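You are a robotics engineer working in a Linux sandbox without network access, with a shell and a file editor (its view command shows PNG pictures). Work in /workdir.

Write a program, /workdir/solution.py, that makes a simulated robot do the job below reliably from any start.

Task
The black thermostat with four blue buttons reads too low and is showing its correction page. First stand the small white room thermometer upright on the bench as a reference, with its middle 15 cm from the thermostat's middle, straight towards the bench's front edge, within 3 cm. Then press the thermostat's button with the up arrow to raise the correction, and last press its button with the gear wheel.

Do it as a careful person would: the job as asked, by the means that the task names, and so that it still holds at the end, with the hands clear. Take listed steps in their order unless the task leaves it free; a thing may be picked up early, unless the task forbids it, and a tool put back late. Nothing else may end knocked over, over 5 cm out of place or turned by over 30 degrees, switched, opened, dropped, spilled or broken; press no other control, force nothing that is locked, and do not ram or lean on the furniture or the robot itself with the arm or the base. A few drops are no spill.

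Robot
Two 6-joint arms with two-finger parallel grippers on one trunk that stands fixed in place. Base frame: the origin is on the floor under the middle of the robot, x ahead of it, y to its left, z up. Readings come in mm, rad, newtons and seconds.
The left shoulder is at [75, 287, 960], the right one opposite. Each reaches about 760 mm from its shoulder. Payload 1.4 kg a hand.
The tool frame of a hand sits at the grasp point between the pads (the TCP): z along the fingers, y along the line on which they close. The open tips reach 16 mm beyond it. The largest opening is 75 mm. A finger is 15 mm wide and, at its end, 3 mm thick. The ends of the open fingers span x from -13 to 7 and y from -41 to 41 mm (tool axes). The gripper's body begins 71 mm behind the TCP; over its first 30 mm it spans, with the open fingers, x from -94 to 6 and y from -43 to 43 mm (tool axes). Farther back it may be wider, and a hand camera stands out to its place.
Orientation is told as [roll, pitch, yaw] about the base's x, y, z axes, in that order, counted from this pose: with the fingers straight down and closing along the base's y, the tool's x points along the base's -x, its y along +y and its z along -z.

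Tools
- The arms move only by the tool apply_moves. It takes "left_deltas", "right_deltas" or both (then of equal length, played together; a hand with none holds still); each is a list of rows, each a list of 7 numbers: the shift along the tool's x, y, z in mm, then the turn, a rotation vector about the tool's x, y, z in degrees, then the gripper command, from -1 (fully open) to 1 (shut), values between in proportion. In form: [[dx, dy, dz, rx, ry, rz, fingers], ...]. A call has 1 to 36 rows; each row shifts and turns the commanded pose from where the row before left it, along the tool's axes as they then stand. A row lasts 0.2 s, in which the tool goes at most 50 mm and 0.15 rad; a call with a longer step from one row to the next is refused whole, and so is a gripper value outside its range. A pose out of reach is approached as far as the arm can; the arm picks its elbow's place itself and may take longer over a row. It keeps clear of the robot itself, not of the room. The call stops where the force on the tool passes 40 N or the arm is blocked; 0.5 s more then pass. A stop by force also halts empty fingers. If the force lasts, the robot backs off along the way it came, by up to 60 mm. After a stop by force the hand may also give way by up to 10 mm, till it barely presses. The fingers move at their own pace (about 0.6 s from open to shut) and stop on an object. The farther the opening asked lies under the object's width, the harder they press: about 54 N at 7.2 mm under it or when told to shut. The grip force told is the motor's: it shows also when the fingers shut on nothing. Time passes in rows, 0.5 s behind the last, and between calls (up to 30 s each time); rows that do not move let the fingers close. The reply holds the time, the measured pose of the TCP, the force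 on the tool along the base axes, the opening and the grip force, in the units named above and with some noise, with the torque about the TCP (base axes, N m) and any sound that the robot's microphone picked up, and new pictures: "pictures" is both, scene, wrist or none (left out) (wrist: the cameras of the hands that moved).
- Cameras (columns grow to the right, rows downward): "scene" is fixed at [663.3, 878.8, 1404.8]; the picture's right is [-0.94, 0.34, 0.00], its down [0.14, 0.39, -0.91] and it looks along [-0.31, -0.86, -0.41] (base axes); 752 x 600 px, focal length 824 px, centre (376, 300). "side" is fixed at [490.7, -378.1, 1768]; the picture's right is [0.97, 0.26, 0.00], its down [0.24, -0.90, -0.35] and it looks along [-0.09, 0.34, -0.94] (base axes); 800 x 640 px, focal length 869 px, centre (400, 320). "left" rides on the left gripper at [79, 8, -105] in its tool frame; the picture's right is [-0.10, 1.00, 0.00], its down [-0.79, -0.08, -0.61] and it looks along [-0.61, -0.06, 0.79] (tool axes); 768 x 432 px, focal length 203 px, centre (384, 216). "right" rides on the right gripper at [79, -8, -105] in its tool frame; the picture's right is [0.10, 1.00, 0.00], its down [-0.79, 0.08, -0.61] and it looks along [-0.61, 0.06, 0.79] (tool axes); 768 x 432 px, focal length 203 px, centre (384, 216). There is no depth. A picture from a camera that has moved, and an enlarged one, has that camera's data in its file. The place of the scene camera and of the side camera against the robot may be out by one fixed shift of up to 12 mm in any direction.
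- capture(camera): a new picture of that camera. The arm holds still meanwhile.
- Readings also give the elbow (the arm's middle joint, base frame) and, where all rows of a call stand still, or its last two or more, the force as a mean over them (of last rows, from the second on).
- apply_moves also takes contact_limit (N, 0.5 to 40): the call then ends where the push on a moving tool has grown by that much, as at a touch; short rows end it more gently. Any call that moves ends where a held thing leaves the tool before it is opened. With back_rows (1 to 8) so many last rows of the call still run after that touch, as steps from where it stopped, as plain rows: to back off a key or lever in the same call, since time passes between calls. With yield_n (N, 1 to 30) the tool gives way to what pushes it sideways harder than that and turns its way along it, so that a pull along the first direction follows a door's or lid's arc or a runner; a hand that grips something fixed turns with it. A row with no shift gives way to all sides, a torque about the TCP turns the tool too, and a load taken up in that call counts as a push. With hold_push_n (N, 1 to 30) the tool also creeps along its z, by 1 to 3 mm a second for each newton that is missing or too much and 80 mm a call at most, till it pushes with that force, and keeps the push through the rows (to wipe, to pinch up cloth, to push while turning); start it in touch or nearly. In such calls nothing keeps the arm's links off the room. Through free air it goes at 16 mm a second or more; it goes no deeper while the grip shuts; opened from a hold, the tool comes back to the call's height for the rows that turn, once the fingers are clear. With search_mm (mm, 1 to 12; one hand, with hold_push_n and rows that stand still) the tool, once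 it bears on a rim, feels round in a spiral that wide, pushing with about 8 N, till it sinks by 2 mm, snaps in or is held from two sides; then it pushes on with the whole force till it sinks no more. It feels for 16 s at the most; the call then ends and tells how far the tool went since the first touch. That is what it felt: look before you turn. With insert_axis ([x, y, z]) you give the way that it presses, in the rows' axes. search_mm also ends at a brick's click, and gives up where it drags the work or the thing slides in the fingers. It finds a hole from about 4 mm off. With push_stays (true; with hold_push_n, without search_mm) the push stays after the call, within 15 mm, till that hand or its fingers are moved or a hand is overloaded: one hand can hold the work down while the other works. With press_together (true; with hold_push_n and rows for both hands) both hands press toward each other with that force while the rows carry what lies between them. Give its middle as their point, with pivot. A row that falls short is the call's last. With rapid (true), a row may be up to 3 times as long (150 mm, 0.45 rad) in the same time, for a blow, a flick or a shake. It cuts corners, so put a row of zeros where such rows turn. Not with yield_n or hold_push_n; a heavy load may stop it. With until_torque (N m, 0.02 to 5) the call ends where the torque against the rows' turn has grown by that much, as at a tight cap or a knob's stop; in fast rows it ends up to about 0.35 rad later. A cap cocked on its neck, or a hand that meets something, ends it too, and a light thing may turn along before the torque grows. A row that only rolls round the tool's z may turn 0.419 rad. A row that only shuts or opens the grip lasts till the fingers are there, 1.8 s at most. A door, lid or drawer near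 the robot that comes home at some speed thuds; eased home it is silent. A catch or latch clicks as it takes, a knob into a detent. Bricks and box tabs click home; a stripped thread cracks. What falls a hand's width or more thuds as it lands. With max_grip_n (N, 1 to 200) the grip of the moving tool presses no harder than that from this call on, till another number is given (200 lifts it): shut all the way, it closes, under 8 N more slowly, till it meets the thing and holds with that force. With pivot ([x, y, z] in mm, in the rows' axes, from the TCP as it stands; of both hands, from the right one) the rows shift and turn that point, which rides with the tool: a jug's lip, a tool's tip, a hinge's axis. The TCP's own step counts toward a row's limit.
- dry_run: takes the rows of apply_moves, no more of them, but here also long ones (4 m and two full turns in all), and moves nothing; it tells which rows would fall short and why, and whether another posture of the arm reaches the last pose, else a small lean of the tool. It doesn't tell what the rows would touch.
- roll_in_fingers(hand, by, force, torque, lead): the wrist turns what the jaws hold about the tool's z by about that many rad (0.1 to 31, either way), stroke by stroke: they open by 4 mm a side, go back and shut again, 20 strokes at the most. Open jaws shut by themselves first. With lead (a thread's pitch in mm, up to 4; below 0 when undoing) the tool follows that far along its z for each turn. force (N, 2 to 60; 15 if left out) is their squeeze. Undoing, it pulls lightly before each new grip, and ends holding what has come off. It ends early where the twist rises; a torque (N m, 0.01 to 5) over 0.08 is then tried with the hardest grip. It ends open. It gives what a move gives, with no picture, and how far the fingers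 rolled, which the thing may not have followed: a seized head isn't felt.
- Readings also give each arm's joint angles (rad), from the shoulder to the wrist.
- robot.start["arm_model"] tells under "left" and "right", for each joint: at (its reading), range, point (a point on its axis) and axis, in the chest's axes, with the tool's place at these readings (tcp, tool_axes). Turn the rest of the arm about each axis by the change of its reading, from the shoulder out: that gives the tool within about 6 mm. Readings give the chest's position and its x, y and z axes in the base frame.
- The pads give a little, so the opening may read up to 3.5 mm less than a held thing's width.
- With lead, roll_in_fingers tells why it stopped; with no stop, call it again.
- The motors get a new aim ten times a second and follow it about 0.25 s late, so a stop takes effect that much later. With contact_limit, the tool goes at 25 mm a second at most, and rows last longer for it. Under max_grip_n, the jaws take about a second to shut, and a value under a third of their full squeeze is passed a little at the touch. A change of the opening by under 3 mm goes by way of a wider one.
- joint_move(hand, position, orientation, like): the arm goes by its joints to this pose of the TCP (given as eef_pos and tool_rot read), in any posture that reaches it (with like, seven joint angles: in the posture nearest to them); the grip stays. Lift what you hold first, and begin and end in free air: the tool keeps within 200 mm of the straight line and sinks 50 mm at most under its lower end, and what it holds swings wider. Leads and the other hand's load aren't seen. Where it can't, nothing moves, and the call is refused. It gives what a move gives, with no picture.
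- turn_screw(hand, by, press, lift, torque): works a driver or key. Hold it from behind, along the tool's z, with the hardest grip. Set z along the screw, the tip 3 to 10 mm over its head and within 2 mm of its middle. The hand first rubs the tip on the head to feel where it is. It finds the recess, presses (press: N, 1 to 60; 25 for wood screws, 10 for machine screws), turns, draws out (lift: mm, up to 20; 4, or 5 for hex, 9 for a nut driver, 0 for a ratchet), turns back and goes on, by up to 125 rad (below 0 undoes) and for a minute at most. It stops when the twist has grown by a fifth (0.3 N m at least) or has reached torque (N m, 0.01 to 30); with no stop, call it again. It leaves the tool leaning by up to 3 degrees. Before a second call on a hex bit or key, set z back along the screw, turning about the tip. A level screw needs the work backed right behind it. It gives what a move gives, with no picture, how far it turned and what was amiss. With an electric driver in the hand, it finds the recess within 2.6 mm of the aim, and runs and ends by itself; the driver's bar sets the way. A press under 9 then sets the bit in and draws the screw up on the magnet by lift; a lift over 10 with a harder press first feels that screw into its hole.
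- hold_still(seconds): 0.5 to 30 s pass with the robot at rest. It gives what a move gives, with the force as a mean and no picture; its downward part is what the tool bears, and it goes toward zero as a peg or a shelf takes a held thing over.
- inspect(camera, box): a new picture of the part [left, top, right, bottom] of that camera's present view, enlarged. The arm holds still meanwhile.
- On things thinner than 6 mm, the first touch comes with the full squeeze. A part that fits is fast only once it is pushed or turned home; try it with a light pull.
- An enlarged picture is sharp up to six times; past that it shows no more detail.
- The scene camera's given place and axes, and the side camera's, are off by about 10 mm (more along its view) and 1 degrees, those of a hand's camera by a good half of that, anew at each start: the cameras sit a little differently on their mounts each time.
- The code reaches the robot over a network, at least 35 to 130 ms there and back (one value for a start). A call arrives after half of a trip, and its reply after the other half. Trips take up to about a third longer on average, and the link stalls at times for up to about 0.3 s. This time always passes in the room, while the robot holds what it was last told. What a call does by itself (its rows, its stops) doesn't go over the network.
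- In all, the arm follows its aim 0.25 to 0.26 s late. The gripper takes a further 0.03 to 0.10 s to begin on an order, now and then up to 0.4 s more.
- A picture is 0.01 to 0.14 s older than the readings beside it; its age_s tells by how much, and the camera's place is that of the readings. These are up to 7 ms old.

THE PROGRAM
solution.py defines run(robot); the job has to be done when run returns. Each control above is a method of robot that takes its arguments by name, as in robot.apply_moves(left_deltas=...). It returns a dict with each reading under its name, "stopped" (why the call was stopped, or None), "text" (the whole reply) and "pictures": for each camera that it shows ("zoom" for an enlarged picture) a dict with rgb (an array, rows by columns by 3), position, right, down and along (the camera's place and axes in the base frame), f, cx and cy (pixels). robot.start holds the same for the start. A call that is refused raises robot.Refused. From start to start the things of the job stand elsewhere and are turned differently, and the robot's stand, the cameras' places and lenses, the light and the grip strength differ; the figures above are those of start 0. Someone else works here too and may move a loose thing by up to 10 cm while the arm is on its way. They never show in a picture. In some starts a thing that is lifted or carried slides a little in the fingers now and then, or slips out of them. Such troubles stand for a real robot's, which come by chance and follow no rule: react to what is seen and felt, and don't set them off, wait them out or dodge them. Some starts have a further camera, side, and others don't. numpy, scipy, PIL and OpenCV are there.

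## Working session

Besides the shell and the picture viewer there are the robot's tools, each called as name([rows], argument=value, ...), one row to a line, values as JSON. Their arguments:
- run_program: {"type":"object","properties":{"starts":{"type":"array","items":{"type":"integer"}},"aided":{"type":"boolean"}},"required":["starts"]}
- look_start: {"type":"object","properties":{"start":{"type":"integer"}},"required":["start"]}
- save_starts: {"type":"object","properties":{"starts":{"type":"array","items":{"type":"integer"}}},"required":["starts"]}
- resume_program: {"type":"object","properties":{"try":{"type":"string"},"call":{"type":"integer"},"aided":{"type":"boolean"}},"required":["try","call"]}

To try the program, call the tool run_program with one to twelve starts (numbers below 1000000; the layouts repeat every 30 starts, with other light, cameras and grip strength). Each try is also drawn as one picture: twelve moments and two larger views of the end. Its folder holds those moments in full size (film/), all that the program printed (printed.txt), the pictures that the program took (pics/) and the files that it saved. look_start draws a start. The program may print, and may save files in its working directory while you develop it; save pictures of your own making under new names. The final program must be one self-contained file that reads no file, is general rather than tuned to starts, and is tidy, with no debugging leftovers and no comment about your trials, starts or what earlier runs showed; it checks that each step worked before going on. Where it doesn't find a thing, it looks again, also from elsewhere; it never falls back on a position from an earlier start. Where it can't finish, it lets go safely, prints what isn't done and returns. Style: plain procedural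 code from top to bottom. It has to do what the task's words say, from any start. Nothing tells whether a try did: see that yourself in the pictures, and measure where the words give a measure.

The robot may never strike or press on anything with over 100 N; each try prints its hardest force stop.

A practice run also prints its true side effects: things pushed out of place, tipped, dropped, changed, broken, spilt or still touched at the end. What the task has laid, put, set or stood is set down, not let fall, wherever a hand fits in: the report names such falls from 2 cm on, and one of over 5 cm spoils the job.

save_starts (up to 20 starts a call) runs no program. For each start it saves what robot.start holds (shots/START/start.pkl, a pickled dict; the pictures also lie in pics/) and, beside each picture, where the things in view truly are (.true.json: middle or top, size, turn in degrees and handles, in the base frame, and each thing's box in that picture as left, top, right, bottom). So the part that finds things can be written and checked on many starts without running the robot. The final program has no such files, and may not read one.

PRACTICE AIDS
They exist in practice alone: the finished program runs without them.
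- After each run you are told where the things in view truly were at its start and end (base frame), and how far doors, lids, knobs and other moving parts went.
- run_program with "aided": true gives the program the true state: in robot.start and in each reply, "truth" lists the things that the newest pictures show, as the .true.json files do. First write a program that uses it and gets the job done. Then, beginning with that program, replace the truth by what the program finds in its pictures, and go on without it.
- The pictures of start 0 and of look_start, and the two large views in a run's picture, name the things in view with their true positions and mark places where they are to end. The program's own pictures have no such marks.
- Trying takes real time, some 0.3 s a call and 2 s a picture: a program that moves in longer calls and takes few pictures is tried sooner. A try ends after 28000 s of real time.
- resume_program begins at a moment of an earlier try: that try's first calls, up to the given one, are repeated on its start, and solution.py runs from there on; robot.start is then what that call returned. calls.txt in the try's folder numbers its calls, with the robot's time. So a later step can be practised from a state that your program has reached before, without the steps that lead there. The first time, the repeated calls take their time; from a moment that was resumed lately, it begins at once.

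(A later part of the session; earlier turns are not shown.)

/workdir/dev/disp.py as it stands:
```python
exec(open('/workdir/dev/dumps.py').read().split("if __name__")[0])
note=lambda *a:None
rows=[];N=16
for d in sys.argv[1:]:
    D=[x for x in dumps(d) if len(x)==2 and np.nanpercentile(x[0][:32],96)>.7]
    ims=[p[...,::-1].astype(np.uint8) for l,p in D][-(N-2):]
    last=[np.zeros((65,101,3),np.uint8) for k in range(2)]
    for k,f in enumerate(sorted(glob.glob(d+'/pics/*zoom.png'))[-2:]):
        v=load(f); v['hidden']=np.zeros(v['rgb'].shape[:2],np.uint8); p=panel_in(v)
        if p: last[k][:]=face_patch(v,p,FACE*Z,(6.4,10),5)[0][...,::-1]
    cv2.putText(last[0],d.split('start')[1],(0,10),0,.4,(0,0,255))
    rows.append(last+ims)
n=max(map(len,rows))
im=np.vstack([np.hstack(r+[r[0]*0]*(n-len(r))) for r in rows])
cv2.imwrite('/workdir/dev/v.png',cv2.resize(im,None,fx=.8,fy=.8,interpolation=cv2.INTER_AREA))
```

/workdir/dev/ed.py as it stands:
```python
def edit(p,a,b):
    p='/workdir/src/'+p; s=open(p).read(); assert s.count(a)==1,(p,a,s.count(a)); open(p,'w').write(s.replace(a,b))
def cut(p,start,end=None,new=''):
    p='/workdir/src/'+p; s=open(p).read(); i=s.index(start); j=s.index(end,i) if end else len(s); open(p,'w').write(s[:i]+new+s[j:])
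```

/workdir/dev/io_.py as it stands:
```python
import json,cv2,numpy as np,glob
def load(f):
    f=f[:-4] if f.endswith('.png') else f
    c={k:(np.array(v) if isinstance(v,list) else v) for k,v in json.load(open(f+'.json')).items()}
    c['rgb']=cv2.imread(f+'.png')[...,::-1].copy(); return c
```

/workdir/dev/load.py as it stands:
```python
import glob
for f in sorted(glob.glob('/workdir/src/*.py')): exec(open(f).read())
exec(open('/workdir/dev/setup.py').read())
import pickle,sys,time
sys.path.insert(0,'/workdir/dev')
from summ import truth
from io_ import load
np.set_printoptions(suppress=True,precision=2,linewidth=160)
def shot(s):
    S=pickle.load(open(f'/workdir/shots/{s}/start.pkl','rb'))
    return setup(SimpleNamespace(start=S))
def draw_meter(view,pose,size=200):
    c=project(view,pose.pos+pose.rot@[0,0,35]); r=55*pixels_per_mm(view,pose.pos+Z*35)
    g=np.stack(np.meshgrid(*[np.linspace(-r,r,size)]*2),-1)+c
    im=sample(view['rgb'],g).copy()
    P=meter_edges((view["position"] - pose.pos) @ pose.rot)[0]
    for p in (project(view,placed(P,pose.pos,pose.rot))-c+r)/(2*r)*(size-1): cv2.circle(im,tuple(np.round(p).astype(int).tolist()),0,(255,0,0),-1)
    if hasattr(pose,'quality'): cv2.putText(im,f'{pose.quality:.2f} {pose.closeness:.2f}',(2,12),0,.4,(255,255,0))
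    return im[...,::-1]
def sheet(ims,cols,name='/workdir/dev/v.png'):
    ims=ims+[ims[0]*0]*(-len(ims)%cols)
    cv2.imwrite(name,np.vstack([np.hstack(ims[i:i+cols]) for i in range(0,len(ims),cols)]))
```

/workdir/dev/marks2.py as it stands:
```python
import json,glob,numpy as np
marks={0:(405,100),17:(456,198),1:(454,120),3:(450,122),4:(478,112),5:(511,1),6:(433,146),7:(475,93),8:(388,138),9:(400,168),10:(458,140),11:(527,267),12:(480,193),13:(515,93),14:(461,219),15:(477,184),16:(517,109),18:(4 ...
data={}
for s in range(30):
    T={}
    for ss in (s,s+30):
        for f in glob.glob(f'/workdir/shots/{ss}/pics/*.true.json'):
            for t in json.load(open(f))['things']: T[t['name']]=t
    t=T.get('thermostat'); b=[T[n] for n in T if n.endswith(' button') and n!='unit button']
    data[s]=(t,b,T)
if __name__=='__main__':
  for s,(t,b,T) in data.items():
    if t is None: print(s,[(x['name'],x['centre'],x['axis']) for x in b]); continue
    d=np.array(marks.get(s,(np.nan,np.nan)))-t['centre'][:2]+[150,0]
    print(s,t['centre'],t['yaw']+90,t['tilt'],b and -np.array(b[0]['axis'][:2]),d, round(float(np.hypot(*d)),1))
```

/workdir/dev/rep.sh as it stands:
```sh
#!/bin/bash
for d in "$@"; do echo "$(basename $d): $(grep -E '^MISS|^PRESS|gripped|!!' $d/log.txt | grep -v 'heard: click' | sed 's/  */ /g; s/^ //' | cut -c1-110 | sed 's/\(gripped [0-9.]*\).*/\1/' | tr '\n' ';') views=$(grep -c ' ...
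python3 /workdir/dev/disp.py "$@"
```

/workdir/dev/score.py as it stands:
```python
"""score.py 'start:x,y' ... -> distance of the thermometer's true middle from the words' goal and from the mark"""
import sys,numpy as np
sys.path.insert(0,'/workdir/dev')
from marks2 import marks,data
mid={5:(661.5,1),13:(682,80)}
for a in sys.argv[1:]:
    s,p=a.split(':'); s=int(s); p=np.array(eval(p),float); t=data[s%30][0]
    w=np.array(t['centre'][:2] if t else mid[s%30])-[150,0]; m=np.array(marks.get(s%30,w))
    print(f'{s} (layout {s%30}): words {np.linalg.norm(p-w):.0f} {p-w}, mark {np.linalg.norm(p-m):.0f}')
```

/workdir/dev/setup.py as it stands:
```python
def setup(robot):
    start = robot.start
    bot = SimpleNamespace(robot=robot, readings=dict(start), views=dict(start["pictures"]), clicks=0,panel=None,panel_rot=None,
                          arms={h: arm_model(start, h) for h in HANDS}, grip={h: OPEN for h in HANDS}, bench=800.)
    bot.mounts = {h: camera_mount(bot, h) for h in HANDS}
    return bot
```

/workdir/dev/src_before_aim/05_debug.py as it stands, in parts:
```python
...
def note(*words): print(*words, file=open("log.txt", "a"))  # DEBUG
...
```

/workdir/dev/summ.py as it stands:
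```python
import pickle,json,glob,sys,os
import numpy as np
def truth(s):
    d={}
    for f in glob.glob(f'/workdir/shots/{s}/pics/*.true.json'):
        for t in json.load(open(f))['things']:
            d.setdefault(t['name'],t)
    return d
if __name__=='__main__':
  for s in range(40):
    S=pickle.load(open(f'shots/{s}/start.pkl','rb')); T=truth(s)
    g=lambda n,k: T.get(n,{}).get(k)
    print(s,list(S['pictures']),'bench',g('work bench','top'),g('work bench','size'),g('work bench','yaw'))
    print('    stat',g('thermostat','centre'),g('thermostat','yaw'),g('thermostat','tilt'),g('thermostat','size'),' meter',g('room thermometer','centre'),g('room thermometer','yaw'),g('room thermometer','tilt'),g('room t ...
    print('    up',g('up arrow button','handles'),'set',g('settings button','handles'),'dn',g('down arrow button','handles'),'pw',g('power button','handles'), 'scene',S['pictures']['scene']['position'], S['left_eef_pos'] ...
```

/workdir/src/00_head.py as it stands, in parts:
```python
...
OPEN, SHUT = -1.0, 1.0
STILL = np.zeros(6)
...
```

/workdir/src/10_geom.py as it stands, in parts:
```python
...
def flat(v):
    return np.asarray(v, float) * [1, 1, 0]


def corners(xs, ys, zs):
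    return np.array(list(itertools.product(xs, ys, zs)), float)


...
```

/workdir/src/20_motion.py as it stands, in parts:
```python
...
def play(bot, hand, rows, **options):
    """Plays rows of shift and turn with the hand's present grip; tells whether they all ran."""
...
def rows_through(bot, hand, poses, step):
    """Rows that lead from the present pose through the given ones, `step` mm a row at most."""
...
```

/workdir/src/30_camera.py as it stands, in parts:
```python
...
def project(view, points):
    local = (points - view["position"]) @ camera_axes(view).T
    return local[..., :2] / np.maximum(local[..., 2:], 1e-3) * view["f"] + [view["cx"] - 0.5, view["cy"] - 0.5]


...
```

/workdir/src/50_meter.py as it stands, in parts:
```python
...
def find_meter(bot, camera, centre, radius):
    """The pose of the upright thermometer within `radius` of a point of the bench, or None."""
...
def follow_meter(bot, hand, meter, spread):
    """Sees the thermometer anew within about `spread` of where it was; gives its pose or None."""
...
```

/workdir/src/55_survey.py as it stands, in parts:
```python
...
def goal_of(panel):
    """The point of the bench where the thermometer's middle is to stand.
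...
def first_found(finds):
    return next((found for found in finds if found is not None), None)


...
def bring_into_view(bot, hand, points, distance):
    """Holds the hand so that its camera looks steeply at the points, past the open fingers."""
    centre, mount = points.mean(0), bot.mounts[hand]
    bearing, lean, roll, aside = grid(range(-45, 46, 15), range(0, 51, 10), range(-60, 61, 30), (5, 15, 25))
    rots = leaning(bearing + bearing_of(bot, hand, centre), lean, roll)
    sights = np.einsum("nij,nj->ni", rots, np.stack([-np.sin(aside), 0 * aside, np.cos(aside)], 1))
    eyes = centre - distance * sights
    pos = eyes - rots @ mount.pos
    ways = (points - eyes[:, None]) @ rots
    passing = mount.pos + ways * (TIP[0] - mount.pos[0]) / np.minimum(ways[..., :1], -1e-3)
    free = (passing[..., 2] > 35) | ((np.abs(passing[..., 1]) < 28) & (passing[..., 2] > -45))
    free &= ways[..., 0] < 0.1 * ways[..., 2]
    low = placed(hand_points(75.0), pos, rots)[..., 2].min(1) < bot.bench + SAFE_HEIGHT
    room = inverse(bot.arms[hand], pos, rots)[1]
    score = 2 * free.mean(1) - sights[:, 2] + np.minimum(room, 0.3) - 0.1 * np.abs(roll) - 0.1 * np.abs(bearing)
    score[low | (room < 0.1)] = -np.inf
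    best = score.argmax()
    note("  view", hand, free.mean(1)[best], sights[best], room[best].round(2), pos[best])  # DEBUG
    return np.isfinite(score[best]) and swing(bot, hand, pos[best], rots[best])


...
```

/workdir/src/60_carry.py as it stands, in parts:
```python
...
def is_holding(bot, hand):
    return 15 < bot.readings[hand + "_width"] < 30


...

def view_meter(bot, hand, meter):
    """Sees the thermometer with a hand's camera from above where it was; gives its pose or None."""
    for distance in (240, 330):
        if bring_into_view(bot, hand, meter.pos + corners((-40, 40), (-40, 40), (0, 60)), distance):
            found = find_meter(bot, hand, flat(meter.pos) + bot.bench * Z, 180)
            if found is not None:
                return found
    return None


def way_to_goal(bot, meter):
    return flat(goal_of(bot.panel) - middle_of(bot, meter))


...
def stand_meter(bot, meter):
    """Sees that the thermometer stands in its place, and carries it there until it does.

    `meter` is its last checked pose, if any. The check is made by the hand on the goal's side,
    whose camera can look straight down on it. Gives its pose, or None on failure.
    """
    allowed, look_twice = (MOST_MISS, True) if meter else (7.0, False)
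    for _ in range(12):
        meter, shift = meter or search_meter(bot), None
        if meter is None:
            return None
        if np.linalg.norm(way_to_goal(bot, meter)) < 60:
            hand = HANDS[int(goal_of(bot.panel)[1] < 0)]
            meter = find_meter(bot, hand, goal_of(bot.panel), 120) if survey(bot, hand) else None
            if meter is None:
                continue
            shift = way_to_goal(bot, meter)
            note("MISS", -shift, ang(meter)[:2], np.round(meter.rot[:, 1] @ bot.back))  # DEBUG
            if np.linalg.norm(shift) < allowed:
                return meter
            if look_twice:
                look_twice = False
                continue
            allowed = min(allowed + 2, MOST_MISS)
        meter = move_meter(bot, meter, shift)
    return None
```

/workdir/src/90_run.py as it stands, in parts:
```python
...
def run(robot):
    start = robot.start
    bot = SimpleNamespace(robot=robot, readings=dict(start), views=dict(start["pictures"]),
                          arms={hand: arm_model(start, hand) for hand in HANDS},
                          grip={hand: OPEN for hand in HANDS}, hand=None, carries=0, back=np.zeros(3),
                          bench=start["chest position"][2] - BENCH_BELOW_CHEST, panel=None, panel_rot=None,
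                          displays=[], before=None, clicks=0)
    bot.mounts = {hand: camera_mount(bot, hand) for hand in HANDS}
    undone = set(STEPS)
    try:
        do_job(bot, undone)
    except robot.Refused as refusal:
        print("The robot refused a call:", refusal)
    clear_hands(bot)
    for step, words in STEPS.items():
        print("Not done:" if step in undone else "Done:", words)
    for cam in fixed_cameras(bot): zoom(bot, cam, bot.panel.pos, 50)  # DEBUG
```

View /workdir/dev/v.png

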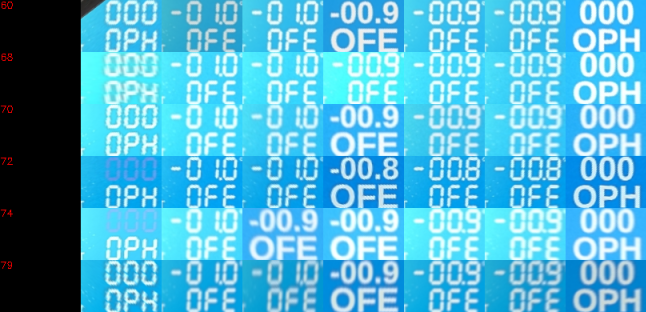

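```bash
cd /workdir; for s in 70 74; do echo == $s; grep -vE '^   (down|off)|^  way' runs/047_start$s/log.txt | cut -c1-110 | sed '/gripped/q'; done
```

```text
== 70
  panel 0.98
PANEL scene [620.4  126.42 857.  ] [0.27 0.55 0.38] goal [469.23 127.91 800.  ]
  meter 0.4 0.27 [803.99 249.42 807.51] [ -1.     0.47 144.04]
  meter 0.48 0.37 [ 749.77 -355.84  808.25] [  3.63   1.56 163.46]
  meter 0.5 0.38 [511.06 190.29 802.68] [ -0.13   0.86 120.48]
  meter 0.62 0.43 [474.98 -90.31 787.5 ] [-2.09  0.66 74.12]
  meter 0.28 0.23 [440.12 -83.56 796.8 ] [  0.25  -1.6  155.79]
  meter 0.46 0.34 [807.58 238.99 801.41] [  0.87   0.01 137.36]
  meter 0.55 0.37 [616.87 -51.57 805.76] [ -3.85  -1.19 113.04]
  meter 0.53 0.38 [ 481.55 -122.24  813.92] [ 0.08  1.08 91.71]
  meter 0.25 0.18 [459.14 290.77 801.39] [  0.34  -0.79 167.86]
  meter 0.33 0.29 [260.59 -60.74 793.81] [-0.    0.16 90.15]
  offset left [-1.64 -2.45  6.24] 0.14
  offset left [-1.63 -2.44  6.21] 0.14
  view left 1.0 [ 0.51 -0.27 -0.82] 0.29 [ 404.4   113.61 1033.57]
  meter 0.48 0.35 [495.99 102.83 831.06] [ -0.78   2.49 113.33]
  meter 0.36 0.25 [525.94  53.83 808.88] [ -1.5    1.58 117.83]
  meter 0.33 0.24 [503.11  69.43 796.61] [ 0.74  0.79 74.02]
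  meter 0.61 0.41 [620.88  99.65 804.72] [ -2.7   1.4 110.5]
  meter 0.37 0.25 [535.22 -13.9  811.29] [ -3.1    1.21 104.93]
  view left 1.0 [ 0.57 -0.03 -0.82] 0.35 [ 397.28  278.62 1033.57]
  meter 0.43 0.3 [603.81 405.39 784.36] [ -0.99  -3.68 135.61]
  meter 0.49 0.31 [509.42 124.61 811.1 ] [  1.31   3.   120.19]
  meter 0.29 0.22 [612.49 353.66 794.2 ] [-0.42  1.22 89.37]
  meter 0.33 0.21 [583.51 293.18 794.62] [ 2.46  0.22 91.41]
  view left 1.0 [ 0.7  -0.06 -0.71] 0.42 [ 529.72  254.17 1037.12]
  meter 0.42 0.31 [502.48 158.69 845.7 ] [ -0.92   1.07 115.98]
  meter 0.49 0.34 [613.8  408.71 774.83] [ 1.82 -4.48 98.57]
  meter 0.49 0.34 [689.84 135.18 786.71] [ 3.33  4.67 13.12]
  meter 0.32 0.22 [532.88  89.48 812.53] [  0.82   0.14 108.15]
  meter 0.23 0.17 [563.21 233.1  781.68] [-0.92  1.15 12.41]
  view left 1.0 [ 0.45 -0.45 -0.77] 0.3 [ 515.49   93.2  1015.83]
  meter 0.56 0.41 [543.6   94.71 804.92] [  4.43   6.02 108.01]
  meter 0.46 0.34 [569.92  57.48 788.74] [-7.44 -1.86 95.5 ]
  meter 0.47 0.33 [566.52  -6.48 797.85] [ -1.14   1.25 103.91]
  meter 0.42 0.33 [649.26 104.89 794.93] [-2.28 -2.91 90.85]
  meter 0.39 0.27 [565.84 -64.35 762.68] [ 1.57  0.48 20.53]
  offset right [ 3.01 -2.1  -1.24] 0.22
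  offset right [ 3.01 -2.1  -1.24] 0.22
  view right 1.0 [ 0.51  0.27 -0.82] 0.3 [ 407.73 -106.52 1029.52]
  meter 0.99 0.89 [ 503.2  -175.44  803.96] [-0.23 -2.18 63.95]
  BACK [ 0.9  -0.44  0.  ]
  carry left -inf [   0.  -40. -160.] -1.0 8.0
  carry right 1.73 [  0.  40. -20.] 0.34 25.0
  view right 1.0 [ 0.33  0.61 -0.71] 0.3 [450.12  87.89 993.76]
  panel 0.98
PANEL scene [620.38 126.45 857.  ] [0.27 0.55 0.38] goal [469.21 127.95 800.  ]
  panel 0.95
  bend right [-2.59  1.69 -3.39]
PANEL right [597.66 151.89 863.19] [0.27 0.55 0.38] goal [446.49 153.38 806.19]
  view right 1.0 [ 0.15  0.17 -0.97] 0.32 [ 471.11 -128.38  969.59]
  meter 0.96 0.68 [ 497.4  -177.53  804.29] [-0.58 -3.46 65.81]
  carry left -inf [   0.  -40. -160.] -1.0 8.0
  carry right 1.77 [ 0. 40.  0.] 0.34 25.0
  meter 0.99 0.84 [ 498.45 -181.04  804.61] [ 0.24  0.23 68.48]
  round 0.55 [  45.3    -4.24 -115.79] [ 0.61 -0.01  2.52]
  meter 0.95 0.82 [ 498.2  -179.8   804.85] [-0.02  2.27 68.13]
  round 0 [ 25.77   0.07 -59.49] [ 0.01 -0.19  0.01]
  round 0 [ 0.94  1.52 -2.79] [ 0.19  0.2  -0.24]
  gripped 21.6 21.4 [ 499.4 -179.   841.7]
== 74
  panel 0.98
PANEL scene [639.28 236.93 856.9 ] [1.36 3.39 3.97] goal [484.3 237.8 799.9]
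  meter 0.89 0.76 [577.15  95.77 795.17] [-1.84  0.17  4.29]
  BACK [-0.07  1.   -0.03]
  carry left 1.32 [ 0. 40.  0.] 0.35 25.0
  carry right -inf [   0.  -40. -160.] -1.0 0.0
  offset left [-5.39  6.01  4.22] 0.03
  offset left [-5.39  6.01  4.22] 0.03
  view left 1.0 [ 0.57  0.07 -0.82] 0.32 [487.58 217.27 990.34]
  panel 0.98
PANEL scene [639.29 236.9  856.9 ] [1.36 3.39 3.97] goal [484.33 237.77 799.9 ]
  panel 0.98
  bend left [ 0.37 -0.39 -2.05]
PANEL left [623.81 231.75 855.58] [1.36 3.39 3.97] goal [468.85 232.62 798.58]
  view left 1.0 [ 0.23 -0.45 -0.86] 0.31 [525.72 115.39 950.64]
  meter 1.0 0.95 [550.96  90.14 797.95] [-0.71  2.12  3.69]
  BACK [-0.06  1.   -0.01]
  carry left 1.82 [ 0. 40.  0.] 0.35 25.0
  carry right -0.18 [ 0. 50. 40.] 0.11 14.0
  meter 1.0 0.9 [559.73  91.64 799.43] [-1.73  0.95  3.81]
  round 0.55 [  50.14    2.32 -103.61] [-0.34 -1.36  1.15]
  meter 1.0 0.92 [560.59  93.9  799.17] [-1.78  1.01  3.76]
  round 0 [ 24.4    2.37 -62.26] [ 0.05  0.25 -0.18]
  round 0 [-0.89  0.32  0.34] [0.14 0.14 0.12]
  gripped 21.7 22.8 [563.1  95.6 835. ]
```

```bash
cd /workdir; grep -vE '^   (down|off)|^  way' runs/047_start74/log.txt | cut -c1-110 | sed '1,/gripped/d' | head -90
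```

```text
  view left 1.0 [ 0.57  0.07 -0.82] 0.37 [471.82 212.84 989.02]
  panel 0.98
PANEL scene [639.59 236.39 855.58] [1.36 3.39 3.97] goal [484.62 237.26 798.58]
  panel 0.98
  bend left [ 0.41 -0.42 -1.84]
PANEL left [623.94 234.36 855.01] [1.36 3.39 3.97] goal [468.97 235.22 798.01]
  meter 0.93 0.81 [483.45 228.54 796.06] [-1.47  0.08  3.6 ]
  BACK [-0.06  1.   -0.03]
  view left 1.0 [ 0.57  0.07 -0.82] 0.37 [472.05 215.17 988.45]
  panel 0.98
PANEL scene [639.71 236.18 855.01] [1.36 3.39 3.97] goal [484.74 237.05 798.01]
  panel 0.98
  bend left [ 0.42 -0.42 -1.81]
PANEL left [624.09 234.36 855.35] [1.36 3.39 3.97] goal [469.11 235.23 798.35]
  meter 0.96 0.81 [483.74 226.97 794.9 ] [-1.41  0.5   2.71]
  BACK [-0.05  1.   -0.02]
  view left 1.0 [ 0.57  0.07 -0.82] 0.37 [472.2  215.17 988.79]
  panel 0.98
PANEL scene [639.64 236.3  855.35] [1.36 3.39 3.97] goal [484.67 237.17 798.35]
  panel 0.99
  bend left [ 0.4  -0.54 -1.86]
PANEL left [624.23 234.2  855.46] [1.36 3.39 3.97] goal [469.26 235.07 798.46]
  meter 0.93 0.81 [483.36 228.92 796.42] [-1.56 -0.01  3.84]
  BACK [-0.07  1.   -0.03]
  view left 1.0 [ 0.57  0.07 -0.82] 0.36 [472.34 215.03 988.9 ]
  panel 0.98
PANEL scene [639.56 236.42 855.46] [1.37 3.4  3.98] goal [484.57 237.3  798.46]
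  panel 0.99
  bend left [ 0.34 -0.44 -1.78]
PANEL left [624.02 234.37 855.33] [1.37 3.4  3.98] goal [469.03 235.26 798.33]
  meter 0.94 0.82 [483.45 228.52 796.07] [-1.48  0.08  3.61]
  BACK [-0.06  1.   -0.03]
  view left 1.0 [ 0.57  0.07 -0.82] 0.37 [472.12 215.2  988.77]
  panel 0.98
PANEL scene [639.65 236.29 855.33] [1.36 3.39 3.97] goal [484.68 237.15 798.33]
  panel 0.98
  bend left [ 0.38 -0.44 -1.86]
PANEL left [624.1  233.87 855.31] [1.36 3.39 3.97] goal [469.13 234.73 798.31]
  meter 0.93 0.81 [483.6  227.68 795.39] [-1.41  0.31  3.09]
  BACK [-0.05  1.   -0.02]
  view left 1.0 [ 0.57  0.07 -0.82] 0.37 [472.19 214.73 988.75]
  panel 0.98
PANEL scene [639.6  236.35 855.31] [1.36 3.4  3.98] goal [484.62 237.23 798.31]
  panel 0.99
  bend left [ 0.3  -0.41 -1.92]
PANEL left [624.03 234.03 855.28] [1.36 3.4  3.98] goal [469.05 234.92 798.28]
  meter 0.95 0.75 [468.54 225.79 795.1 ] [-0.7   2.07  3.8 ]
MISS [ 1.21 -3.3  -0.  ] [0. 0.] 1.0
  plan left 0.94 [0.25 0.5  0.83] 0.52 0.28 14.0
  plan right -inf [0.26 0.18 0.95] 0.67 -1.0 18.0
  panel 0.93
  bend left [ 0.36 -0.02 -1.75]
PANEL left [624.64 234.02 856.55] [1.36 3.4  3.98] goal [469.66 234.91 799.55]
  panel 0.93
  seen 1.0
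  panel 0.94
  panel 0.94
  panel 0.94
  panel 0.94
  panel 0.94
  panel 0.95
  panel 0.94
  panel 0.93
  panel 0.94
  panel 0.94
  seen 1.0
  changed 324
  panel 0.93
  seen 1.0
  changed 331
PRESS up 0 True
  view left 1.0 [ 0.57  0.07 -0.82] 0.36 [473.38 215.57 990.36]
  panel 0.98
PANEL scene [639.4  236.88 856.55] [1.35 3.39 3.99] goal [484.46 237.72 799.55]
  panel 0.98
  bend left [ 0.27 -0.35 -2.09]
PANEL left [623.73 232.13 855.6 ] [1.35 3.39 3.99] goal [468.79 232.97 798.6 ]
  meter 0.9 0.79 [467.54 223.86 799.1 ] [-0.83  0.34  4.11]
  meter 0.92 0.81 [483.4  228.75 796.27] [-1.54  0.02  3.72]
  BACK [-0.06  1.   -0.03]
  view left 1.0 [ 0.57  0.07 -0.82] 0.37 [471.77 213.16 989.03]
  panel 0.98
PANEL scene [639.62 236.51 855.6 ] [1.36 3.39 3.99] goal [484.67 237.35 798.6 ]
  panel 0.98
  bend left [ 0.26 -0.41 -2.09]
PANEL left [623.53 232.19 855.55] [1.36 3.39 3.99] goal [468.59 233.03 798.55]
  meter 0.96 0.74 [468.18 224.09 794.61] [-0.74  2.49  3.7 ]
MISS [ 1.74 -3.04 -0.  ] [0. 0.] 1.0
  plan left 1.01 [ 0.28 -0.55  0.79] 0.58 0.3 13.0
  plan right -inf [0.26 0.18 0.95] 0.67 -1.0 18.0
```

```bash
cd /workdir; ls runs/047_start74/pics | grep -E 'left.png' | tr '\n' ' '; python3 - <<'E'
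exec(open('dev/load.py').read())
import glob
fs=sorted(glob.glob('runs/047_start74/pics/*_left.png'))
ims=[]
for f in fs[3:9]:
    v=load(f); c=project(v,np.array([468,226,835.]))
    im=cv2.getRectSubPix(v['rgb'],(110,110),tuple(map(float,c)))
    ims.append(cv2.resize(im,None,fx=3,fy=3,interpolation=cv2.INTER_CUBIC)[...,::-1])
sheet(ims,3)
E
```

```text
000_left.png 015_left.png 019_left.png 068_left.png 070_left.png 076_left.png 078_left.png 084_left.png 086_left.png 092_left.png 094_left.png 100_left.png 102_left.png 108_left.png 110_left.png 145_left.png 147_left.png 154_left.png 156_left.png 193_left.png 195_left.png 201_left.png 203_left.png 209_left.png 211_left.png 218_left.png 220_left.png 226_left.png 228_left.png 234_left.png 236_left.png 
```

View /workdir/dev/v.png

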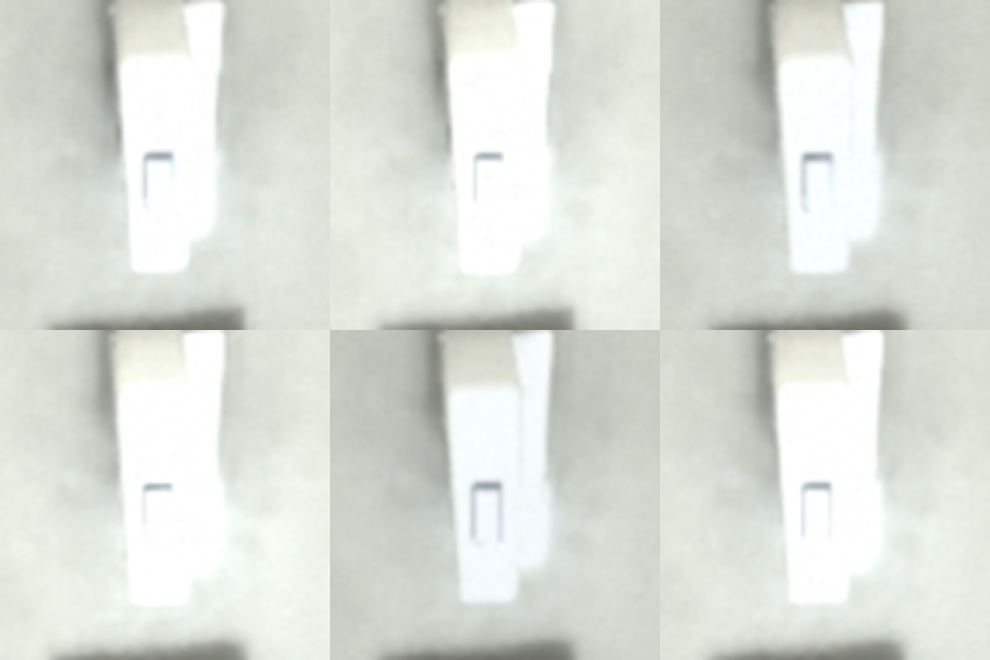

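```bash
cd /workdir; python3 - <<'E'
import sys; sys.path.insert(0,'dev')
from ed import *
edit('55_survey.py','''    score[low | (room < 0.1)] = -np.inf
    best = score.argmax()
''','''    score -= sum(0.4 * np.exp(-np.square(sights - blind).sum(1) / 0.04) for blind in bot.blind_sights)
    score[low | (room < 0.1)] = -np.inf
    best = score.argmax()
    bot.sight = sights[best]
''')
cut('60_carry.py','def view_meter(','def way_to_goal(','''def spot_meter(bot, hand, meter):
    """The thermometer's pose round where it was, in the hand's present view, or None.

    A line of sight that fails, as in a lamp's glare, is avoided from then on.
    """
    found = find_meter(bot, hand, flat(meter.pos) + bot.bench * Z, 180) or follow_meter(bot, hand, meter, 24)
    if found is None:
        bot.blind_sights.append(bot.sight)
    return found


def view_meter(bot, hand, meter):
    """Sees the thermometer with a hand's camera from above where it was; gives its pose or None."""
    points = meter.pos + corners((-40, 40), (-40, 40), (0, 60))
    return first_found(spot_meter(bot, hand, meter) for distance in (240, 330)
                       if bring_into_view(bot, hand, points, distance))


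''')
edit('60_carry.py','''find_meter(bot, hand, goal_of(bot.panel), 120) if survey''','''spot_meter(bot, hand, meter) if survey''')
edit('90_run.py','''displays=[], before=None, clicks=0)''','''sight=None, blind_sights=[], displays=[], before=None, clicks=0)''')
E
cat > dev/slip.py <<'E'
_go = go
_count = [0]
def go(bot, hand, poses, step):
    if step == 14.0 and is_holding(bot, hand):
        _count[0] += 1
        if _count[0] == 3:
            mode = int(bot.robot.start["left_eef_pos"][0] * 10) % 2
            note("  !! SLIP", mode)
            rows = rows_through(bot, hand, poses, step)
            bot.grip[hand] = 0.2 if mode else OPEN
            play(bot, hand, rows)
            if mode:
                bot.grip[hand] = SHUT
                play(bot, hand, [STILL] * 6)
                return True
            return False
    return _go(bot, hand, poses, step)
_view_meter = view_meter
_fooled = []
def view_meter(bot, hand, meter):
    found = _view_meter(bot, hand, meter)
    if found is not None and not _fooled:
        _fooled.append(1)
        note("  !! FOOLED")
        found.pos = found.pos + [-30, -50, 0]
    return found
E
bash dev/build.sh dev/slip.py
```

```text
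(no output)
```

run_program(starts=[80,81,82,84,85])

```text
start 80: the program ran to its end; ended at 244 s after 207 calls; force stops 0; side effects: none; picture: runs/048_start80/film.png
truly, at the start (base frame, mm): room thermometer middle [495.0, -42.0, 829.0], turned -138.0 degrees; work bench top [700.0, 50.0, 800.0], turned -90.0 degrees; up arrow button middle [591.0, 153.0, 859.0], slid to -0.0 (shut 0.0, open 1.0); settings button middle [591.0, 101.0, 857.0], slid to -0.0 (shut 0.0, open 1.0); down arrow button middle [575.0, 153.0, 860.0], slid to -0.0 (shut 0.0, open 1.0); power button middle [576.0, 101.0, 858.0], slid to -0.0 (shut 0.0, open 1.0); thermostat middle [581.0, 129.0, 832.0], turned -89.0 degrees; heater lock ring middle [576.0, 77.0, 834.0], turned to 0.0 degrees (shut 0.0, open 360.0); unit button middle [491.0, -37.0, 858.0], slid to -0.0 (shut 0.0, open 2.0); heater plug middle [576.0, 66.0, 833.0], turned 132.0 degrees; heater lead middle [605.0, 150.0, 807.0]; sensor housing middle [623.0, 130.0, 831.0], slid to 0.0 (shut 0.0, open 0.0); sensor cap middle [637.0, 131.0, 830.0], turned -89.0 degrees; fan plug middle [616.0, -236.0, 807.0], turned 11.0 degrees; fan lock ring middle [615.0, -225.0, 808.0], turned to 360.0 degrees (shut 0.0, open 360.0)
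truly, at the end (base frame, mm): room thermometer middle [425.0, 137.0, 829.0], turned -140.0 degrees; work bench top [700.0, 50.0, 800.0], turned -90.0 degrees; up arrow button middle [591.0, 152.0, 859.0], slid to -0.0 (shut 0.0, open 1.0); settings button middle [591.0, 101.0, 857.0], slid to -0.0 (shut 0.0, open 1.0); unit button middle [421.0, 141.0, 858.0], slid to -0.0 (shut 0.0, open 2.0); fan plug middle [616.0, -236.0, 807.0], turned 11.0 degrees; down arrow button middle [575.0, 152.0, 860.0], slid to -0.0 (shut 0.0, open 1.0)
truly, parts that move: up arrow button slides from 0 (shut) to 1 (open) mm: -0 at the start, -0 to -0 on the way, -0 at the end; settings button slides from 0 (shut) to 1 (open) mm: -0 at the start, -0 to -0 on the way, -0 at the end; down arrow button slides from 0 (shut) to 1 (open) mm: -0 at the start, -0 to -0 on the way, -0 at the end; power button slides from 0 (shut) to 1 (open) mm: -0 at the start, -0 to -0 on the way, -0 at the end; heater lock ring turns from 0 (shut) to 360 (open) degrees: 0 at the start, 0 to 0 on the way, 0 at the end; unit button slides from 0 (shut) to 2 (open) mm: -0 at the start, -0 to -0 on the way, -0 at the end; sensor housing slides from 0 (shut) to 0 (open) mm: 0 at the start, 0 to 0 on the way, 0 at the end; fan lock ring turns from 0 (shut) to 360 (open) degrees: 360 at the start, 360 to 360 on the way, 360 at the end
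Done: standing the thermometer 15 cm before the thermostat
Done: pressing the up button
Done: pressing the gear button

start 81: the program ran to its end; ended at 217 s after 205 calls; force stops 0; side effects: none; picture: runs/048_start81/film.png
truly, at the start (base frame, mm): room thermometer middle [437.0, 40.0, 829.0], turned -28.0 degrees; work bench top [650.0, 100.0, 800.0], turned -90.0 degrees; fan plug middle [566.0, -186.0, 807.0], turned 11.0 degrees; fan lock ring middle [565.0, -175.0, 808.0], turned to 360.0 degrees (shut 0.0, open 360.0); unit button middle [434.0, 35.0, 858.0], slid to -0.0 (shut 0.0, open 2.0); fan lead middle [682.0, -382.0, 802.0]; pencil middle [630.0, -512.0, 804.0], turned -4.0 degrees; heater lead middle [582.0, 188.0, 807.0]; thermostat middle [616.0, 161.0, 828.0], turned -93.0 degrees; heater lock ring middle [607.0, 109.0, 832.0], turned to 0.0 degrees (shut 0.0, open 360.0); heater plug middle [607.0, 98.0, 832.0], turned 99.0 degrees; sensor housing middle [657.0, 159.0, 829.0], slid to 0.0 (shut 0.0, open 0.0); sensor cap middle [671.0, 159.0, 829.0], turned -93.0 degrees; fan rotor middle [814.0, -299.0, 856.0], turned to -0.0 degrees (shut 0.0, open 360.0); cooling fan middle [815.0, -300.0, 851.0], turned -140.0 degrees; notebook middle [650.0, -640.0, 806.0], turned -84.0 degrees
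truly, at the end (base frame, mm): room thermometer middle [462.0, 169.0, 829.0], turned -29.0 degrees; work bench top [650.0, 100.0, 800.0], turned -90.0 degrees; up arrow button middle [625.0, 185.0, 855.0], slid to -0.0 (shut 0.0, open 1.0); settings button middle [623.0, 134.0, 855.0], slid to -0.0 (shut 0.0, open 1.0); unit button middle [459.0, 164.0, 858.0], slid to -0.0 (shut 0.0, open 2.0); pencil middle [630.0, -512.0, 804.0], turned -4.0 degrees; fan plug middle [566.0, -186.0, 807.0], turned 11.0 degrees; cross screwdriver middle [570.0, 700.0, 815.0], turned -78.0 degrees; warming plate middle [665.0, 460.0, 808.0], turned -90.0 degrees; fan lock ring middle [565.0, -175.0, 808.0], turned to 360.0 degrees (shut 0.0, open 360.0)
truly, parts that move: fan lock ring turns from 0 (shut) to 360 (open) degrees: 360 at the start, 360 to 360 on the way, 360 at the end; unit button slides from 0 (shut) to 2 (open) mm: -0 at the start, -0 to -0 on the way, -0 at the end; heater lock ring turns from 0 (shut) to 360 (open) degrees: 0 at the start, 0 to 0 on the way, 0 at the end; sensor housing slides from 0 (shut) to 0 (open) mm: 0 at the start, 0 to 0 on the way, 0 at the end; fan rotor turns from 0 (shut) to 360 (open) degrees: -0 at the start, -0 to -0 on the way, -0 at the end; up arrow button slides from 0 (shut) to 1 (open) mm: -0 at the start, -0 to -0 on the way, -0 at the end; settings button slides from 0 (shut) to 1 (open) mm: -0 at the start, -0 to -0 on the way, -0 at the end; down arrow button slides from 0 (shut) to 1 (open) mm: -0 at the start, -0 to -0 on the way, -0 at the end
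Done: standing the thermometer 15 cm before the thermostat
Done: pressing the up button
Done: pressing the gear button

start 82: the program ran to its end; ended at 224 s after 208 calls; force stops 0; side effects: none; picture: runs/048_start82/film.png
truly, at the start (base frame, mm): room thermometer middle [392.0, -25.0, 829.0], turned -50.0 degrees; work bench top [700.0, 100.0, 800.0], turned -90.0 degrees; up arrow button middle [573.0, 191.0, 860.0], slid to -0.0 (shut 0.0, open 1.0); settings button middle [573.0, 140.0, 857.0], slid to -0.0 (shut 0.0, open 1.0); fan plug middle [616.0, -186.0, 807.0], turned 11.0 degrees; fan lock ring middle [615.0, -175.0, 808.0], turned to 360.0 degrees (shut 0.0, open 360.0); unit button middle [387.0, -29.0, 858.0], slid to -0.0 (shut 0.0, open 2.0); down arrow button middle [558.0, 191.0, 861.0], slid to -0.0 (shut 0.0, open 1.0); power button middle [558.0, 139.0, 858.0], slid to -0.0 (shut 0.0, open 1.0); thermostat middle [564.0, 168.0, 832.0], turned -90.0 degrees; heater lock ring middle [558.0, 116.0, 834.0], turned to 0.0 degrees (shut 0.0, open 360.0); heater plug middle [558.0, 105.0, 833.0], turned 126.0 degrees; fan lead middle [732.0, -382.0, 802.0]; pencil middle [680.0, -512.0, 804.0], turned -4.0 degrees; sensor housing middle [606.0, 168.0, 831.0], slid to 0.0 (shut 0.0, open 0.0); heater lead middle [602.0, 199.0, 806.0]
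truly, at the end (base frame, mm): room thermometer middle [407.0, 175.0, 829.0], turned -51.0 degrees; work bench top [700.0, 100.0, 800.0], turned -90.0 degrees; up arrow button middle [573.0, 191.0, 860.0], slid to -0.0 (shut 0.0, open 1.0); settings button middle [573.0, 140.0, 857.0], slid to -0.0 (shut 0.0, open 1.0); unit button middle [402.0, 172.0, 858.0], slid to -0.0 (shut 0.0, open 2.0); down arrow button middle [558.0, 191.0, 861.0], slid to -0.0 (shut 0.0, open 1.0); thermostat middle [564.0, 168.0, 832.0], turned -90.0 degrees; power button middle [558.0, 139.0, 858.0], slid to -0.0 (shut 0.0, open 1.0); pencil middle [680.0, -512.0, 804.0], turned -4.0 degrees
truly, parts that move: up arrow button slides from 0 (shut) to 1 (open) mm: -0 at the start, -0 to -0 on the way, -0 at the end; settings button slides from 0 (shut) to 1 (open) mm: -0 at the start, -0 to -0 on the way, -0 at the end; fan lock ring turns from 0 (shut) to 360 (open) degrees: 360 at the start, 360 to 360 on the way, 360 at the end; unit button slides from 0 (shut) to 2 (open) mm: -0 at the start, -0 to -0 on the way, -0 at the end; down arrow button slides from 0 (shut) to 1 (open) mm: -0 at the start, -0 to -0 on the way, -0 at the end; power button slides from 0 (shut) to 1 (open) mm: -0 at the start, -0 to -0 on the way, -0 at the end; heater lock ring turns from 0 (shut) to 360 (open) degrees: 0 at the start, 0 to 0 on the way, -0 at the end; sensor housing slides from 0 (shut) to 0 (open) mm: 0 at the start, 0 to 0 on the way, 0 at the end
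Done: standing the thermometer 15 cm before the thermostat
Done: pressing the up button
Done: pressing the gear button

start 84: the program ran to its end; ended at 259 s after 199 calls; force stops 0; side effects: none; picture: runs/048_start84/film.png
truly, at the start (base frame, mm): room thermometer middle [327.0, -208.0, 829.0], turned 77.0 degrees; work bench top [650.0, 50.0, 800.0], turned -90.0 degrees; up arrow button middle [526.0, 32.0, 855.0], slid to -0.0 (shut 0.0, open 1.0); settings button middle [526.0, -20.0, 855.0], slid to -0.0 (shut 0.0, open 1.0); unit button middle [333.0, -209.0, 858.0], slid to -0.0 (shut 0.0, open 2.0); heater lead middle [432.0, -137.0, 815.0]; down arrow button middle [511.0, 32.0, 855.0], slid to -0.0 (shut 0.0, open 1.0); power button middle [511.0, -20.0, 855.0], slid to -0.0 (shut 0.0, open 1.0); heater plug middle [512.0, -56.0, 832.0], turned 90.0 degrees; heater lock ring middle [512.0, -45.0, 832.0], turned to 0.0 degrees (shut 0.0, open 360.0); thermostat middle [518.0, 7.0, 828.0], turned -90.0 degrees; warming plate middle [551.0, -258.0, 817.0], turned 119.0 degrees; sensor housing middle [560.0, 8.0, 829.0], slid to 0.0 (shut 0.0, open 0.0); sensor cap middle [573.0, 8.0, 829.0], turned -90.0 degrees
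truly, at the end (base frame, mm): room thermometer middle [371.0, 14.0, 829.0], turned -42.0 degrees; work bench top [650.0, 50.0, 800.0], turned -90.0 degrees; up arrow button middle [527.0, 31.0, 855.0], slid to -0.0 (shut 0.0, open 1.0); settings button middle [527.0, -20.0, 855.0], slid to -0.0 (shut 0.0, open 1.0); warming plate middle [551.0, -258.0, 817.0], turned 119.0 degrees; heater lead middle [432.0, -137.0, 815.0]; pencil middle [630.0, -562.0, 804.0], turned -4.0 degrees
truly, parts that move: up arrow button slides from 0 (shut) to 1 (open) mm: -0 at the start, -0 to -0 on the way, -0 at the end; settings button slides from 0 (shut) to 1 (open) mm: -0 at the start, -0 to -0 on the way, -0 at the end; unit button slides from 0 (shut) to 2 (open) mm: -0 at the start, -0 to -0 on the way, -0 at the end; down arrow button slides from 0 (shut) to 1 (open) mm: -0 at the start, -0 to -0 on the way, -0 at the end; power button slides from 0 (shut) to 1 (open) mm: -0 at the start, -0 to -0 on the way, -0 at the end; heater lock ring turns from 0 (shut) to 360 (open) degrees: 0 at the start, 0 to 0 on the way, 0 at the end; sensor housing slides from 0 (shut) to 0 (open) mm: 0 at the start, 0 to 0 on the way, 0 at the end; output socket slides from 0 (shut) to 0 (open) mm: 0 at the start, 0 to 0 on the way, -0 at the end
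Done: standing the thermometer 15 cm before the thermostat
Done: pressing the up button
Done: pressing the gear button

start 85: the program ran to its end; ended at 232 s after 173 calls; force stops 0; side effects: none; picture: runs/048_start85/film.png
truly, at the start (base frame, mm): room thermometer middle [533.0, -15.0, 829.0], turned 1.0 degrees; work bench top [700.0, 100.0, 800.0], turned -90.0 degrees; up arrow button middle [639.0, 152.0, 857.0], slid to -0.0 (shut 0.0, open 1.0); settings button middle [634.0, 101.0, 856.0], slid to -0.0 (shut 0.0, open 1.0); unit button middle [533.0, -21.0, 858.0], slid to -0.0 (shut 0.0, open 2.0); down arrow button middle [624.0, 153.0, 858.0], slid to -0.0 (shut 0.0, open 1.0); power button middle [619.0, 102.0, 857.0], slid to -0.0 (shut 0.0, open 1.0); heater lock ring middle [616.0, 78.0, 834.0], turned to 0.0 degrees (shut 0.0, open 360.0); thermostat middle [628.0, 129.0, 830.0], turned -96.0 degrees; heater plug middle [615.0, 67.0, 834.0], turned 149.0 degrees; heater lead middle [623.0, 182.0, 806.0]; fan lock ring middle [615.0, -175.0, 808.0], turned to 360.0 degrees (shut 0.0, open 360.0); fan plug middle [616.0, -186.0, 807.0], turned 11.0 degrees; sensor housing middle [669.0, 125.0, 829.0], slid to 0.0 (shut 0.0, open 0.0); sensor cap middle [683.0, 124.0, 829.0], turned -96.0 degrees
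truly, at the end (base frame, mm): room thermometer middle [467.0, 137.0, 829.0], turned 20.0 degrees; work bench top [700.0, 100.0, 800.0], turned -90.0 degrees; up arrow button middle [639.0, 152.0, 857.0], slid to -0.0 (shut 0.0, open 1.0); settings button middle [634.0, 101.0, 856.0], slid to -0.0 (shut 0.0, open 1.0); unit button middle [469.0, 131.0, 858.0], slid to -0.0 (shut 0.0, open 2.0); pencil middle [680.0, -512.0, 804.0], turned -4.0 degrees
truly, parts that move: up arrow button slides from 0 (shut) to 1 (open) mm: -0 at the start, -0 to -0 on the way, -0 at the end; settings button slides from 0 (shut) to 1 (open) mm: -0 at the start, -0 to -0 on the way, -0 at the end; unit button slides from 0 (shut) to 2 (open) mm: -0 at the start, -0 to -0 on the way, -0 at the end; down arrow button slides from 0 (shut) to 1 (open) mm: -0 at the start, -0 to -0 on the way, -0 at the end; power button slides from 0 (shut) to 1 (open) mm: -0 at the start, -0 to -0 on the way, -0 at the end; heater lock ring turns from 0 (shut) to 360 (open) degrees: 0 at the start, 0 to 0 on the way, 0 at the end; fan lock ring turns from 0 (shut) to 360 (open) degrees: 360 at the start, 360 to 360 on the way, 360 at the end; sensor housing slides from 0 (shut) to 0 (open) mm: 0 at the start, 0 to 0 on the way, 0 at the end
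Done: standing the thermometer 15 cm before the thermostat
Done: pressing the up button
Done: pressing the gear button
```

```bash
cd /workdir; bash dev/rep.sh runs/048_*; python3 dev/score.py 20:425,137 21:462,169 22:407,175 24:371,14 25:467,137; grep -A22 SLIP runs/048_start80/log.txt | cut -c1-100;  grep -A22 SLIP runs/048_start85/log.txt | cut -c1-100
```

```text
048_start80: !! FOOLED;gripped 21.5;!! SLIP 1;MISS [31.88 -9.61 -0. ] [0. 0.] -1.0;gripped 21.5;MISS [ 0.12 2.31 -0. ] [0. 0.] -1.0;PRESS up 1 True;MISS [ 0.08 2.45 -0. ] [0. 0.] -1.0;PRESS gear 1 True;MISS [-0.25 2.78 -0. ] [0. 0.] -1.0; views=8 off=22 seen=1.0
048_start81: !! FOOLED;gripped 21.8;!! SLIP 1;MISS [ 20.46 -10.36 -0. ] [0. 0.] -1.0;gripped 21.8;MISS [-1.02 1.25 -0. ] [0. 0.] -1.0;PRESS up 1 True;MISS [-0.9 1.07 -0. ] [0. 0.] -1.0;PRESS gear 1 True;MISS [-1.01 1.05 -0. ] [0. 0.] -1.0; views=8 off=21 seen=1.0
048_start82: !! FOOLED;gripped 21.6;!! SLIP 0;gripped 21.6;MISS [-2.54 2.42 -0. ] [0. 0.] -1.0;PRESS up 1 True;MISS [-1.72 2.4 -0. ] [0. 0.] -1.0;PRESS gear 1 True;MISS [-1.95 2.61 -0. ] [0. 0.] -1.0; views=10 off=21 seen=1.0
048_start84: !! FOOLED;gripped 21.6;!! SLIP 1;MISS [-3.04 23.6 -0. ] [0. 0.] -1.0;gripped 21.6;MISS [ 1.1 0.57 -0. ] [0. 0.] -1.0;PRESS up 1 True;MISS [ 0.98 0.63 -0. ] [0. 0.] -1.0;PRESS gear 1 True;MISS [ 0.48 1.08 -0. ] [0. 0.] -1.0; views=8 off=18 seen=1.0
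048_start85: !! FOOLED;gripped 21.8;!! SLIP 0;MISS [ 42.49 -100.76 -0. ] [0. 0.] 1.0;gripped 21.8;MISS [ 0.2 -2.76 -0. ] [0. 0.] 1.0;PRESS up 1 True;MISS [ 0.34 -2.45 -0. ] [0. 0.] 1.0;PRESS gear 1 True;MISS [ 0.37 -2.42 -0. ] [0. 0.] 1.0; views=8 off=15 seen=1.0
20 (layout 20): words 10 [-6.  8.], mark 13
21 (layout 21): words 10 [-4.  9.], mark 7
22 (layout 22): words 10 [-7.  7.], mark 13
24 (layout 24): words 8 [3. 7.], mark 8
25 (layout 25): words 14 [-11.   8.], mark 11
  !! SLIP 1
  way [ 6.5   1.83 30.1 ] 23.5 True
  way [ 3.04  2.4  31.3 ] 23.0 True
  way [ 3.87  1.88 31.4 ] 23.0 True
  way [ 3.71  1.26 30.9 ] 23.0 True
   down [ 3.71  1.56 30.9 ] 1 [ 0.4 -2.2  6.9]
   down [ 4.11  3.46 30.5 ] 2 [-0.7 -3.5  7.6]
   down [ 4.01  3.66 30.4 ] 3 [-0.1 -2.3  7.7]
   down [ 3.91  3.76 30.1 ] 4 [-1.5 -4.   7.5]
   down [ 3.91  3.96 30.  ] 5 [ 2.3 -0.4  9.9]
   down [ 4.11  4.06 30.  ] 6 [ 0.  -2.1  9.6]
  offset left [-4.23  2.18 -1.63] 0.09
  offset left [-4.4   2.25 -1.36] 0.09
  view left 1.0 [ 0.33 -0.21 -0.92] 0.43 [ 422.71  101.18 1001.04]
  panel 0.99
PANEL scene [585.23 134.19 860.59] [2.24 3.37 0.88] goal [425.96 141.21 803.59]
  panel 0.95
  bend left [ 0.01  1.03 -1.72]
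PANEL left [583.66 121.17 855.83] [2.24 3.37 0.88] goal [424.38 128.18 798.83]
  meter 1.0 0.9 [450.57 123.06 796.12] [ 2.14  1.11 42.84]
  BACK [ 0.68 -0.73 -0.04]
MISS [31.88 -9.61 -0.  ] [0. 0.] -1.0
  carry left 2.34 [ 0. 10.  0.] 0.33 28.0
  !! SLIP 0
  way [ 2.8   1.15 36.2 ] 74.9 False
  offset left [-0.75 -3.87  0.08] 0.23
  offset left [-0.78 -3.81  0.12] 0.23
  view left 1.0 [ 0.34 -0.19 -0.92] 0.29 [ 471.94  107.97 1007.18]
  panel 0.63
PANEL side [614.34 118.25 863.27] [ 1.28  2.55 -5.08] goal [452.17 126.79 806.27]
  panel 0.98
  bend left [ 1.45  3.27 -0.47]
PANEL left [628.7  122.06 859.26] [ 1.28  2.55 -5.08] goal [466.53 130.6  802.26]
  meter 1.0 0.96 [510.46  25.26 801.36] [ 0.22  0.36 21.86]
  BACK [-0.37  0.93  0.  ]
MISS [  42.49 -100.76   -0.  ] [0. 0.] 1.0
  carry left 1.53 [ 0. 40.  0.] 0.28 25.0
  carry right 1.25 [ 0. 40. 20.] 0.35 25.0
  meter 1.0 0.93 [508.4   15.17 802.75] [-4.04  3.61 20.75]
  round 0.55 [  39.46   -3.84 -112.51] [-0.43 -0.46 -0.77]
  meter 0.95 0.87 [510.95  21.26 803.81] [-3.78  4.13 21.12]
  round 0 [ 27.68   4.89 -59.87] [ 0.04 -0.05  0.32]
  round 0 [ 0.57 -1.47  0.93] [-0.2  -0.13  0.32]
  gripped 21.8 24.5 [511.8  27.8 835.6]
  way [ 0.1 -0.6 26.4] 21.8 True
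  way [ 0.88 -1.69 26.3 ] 21.8 True
```

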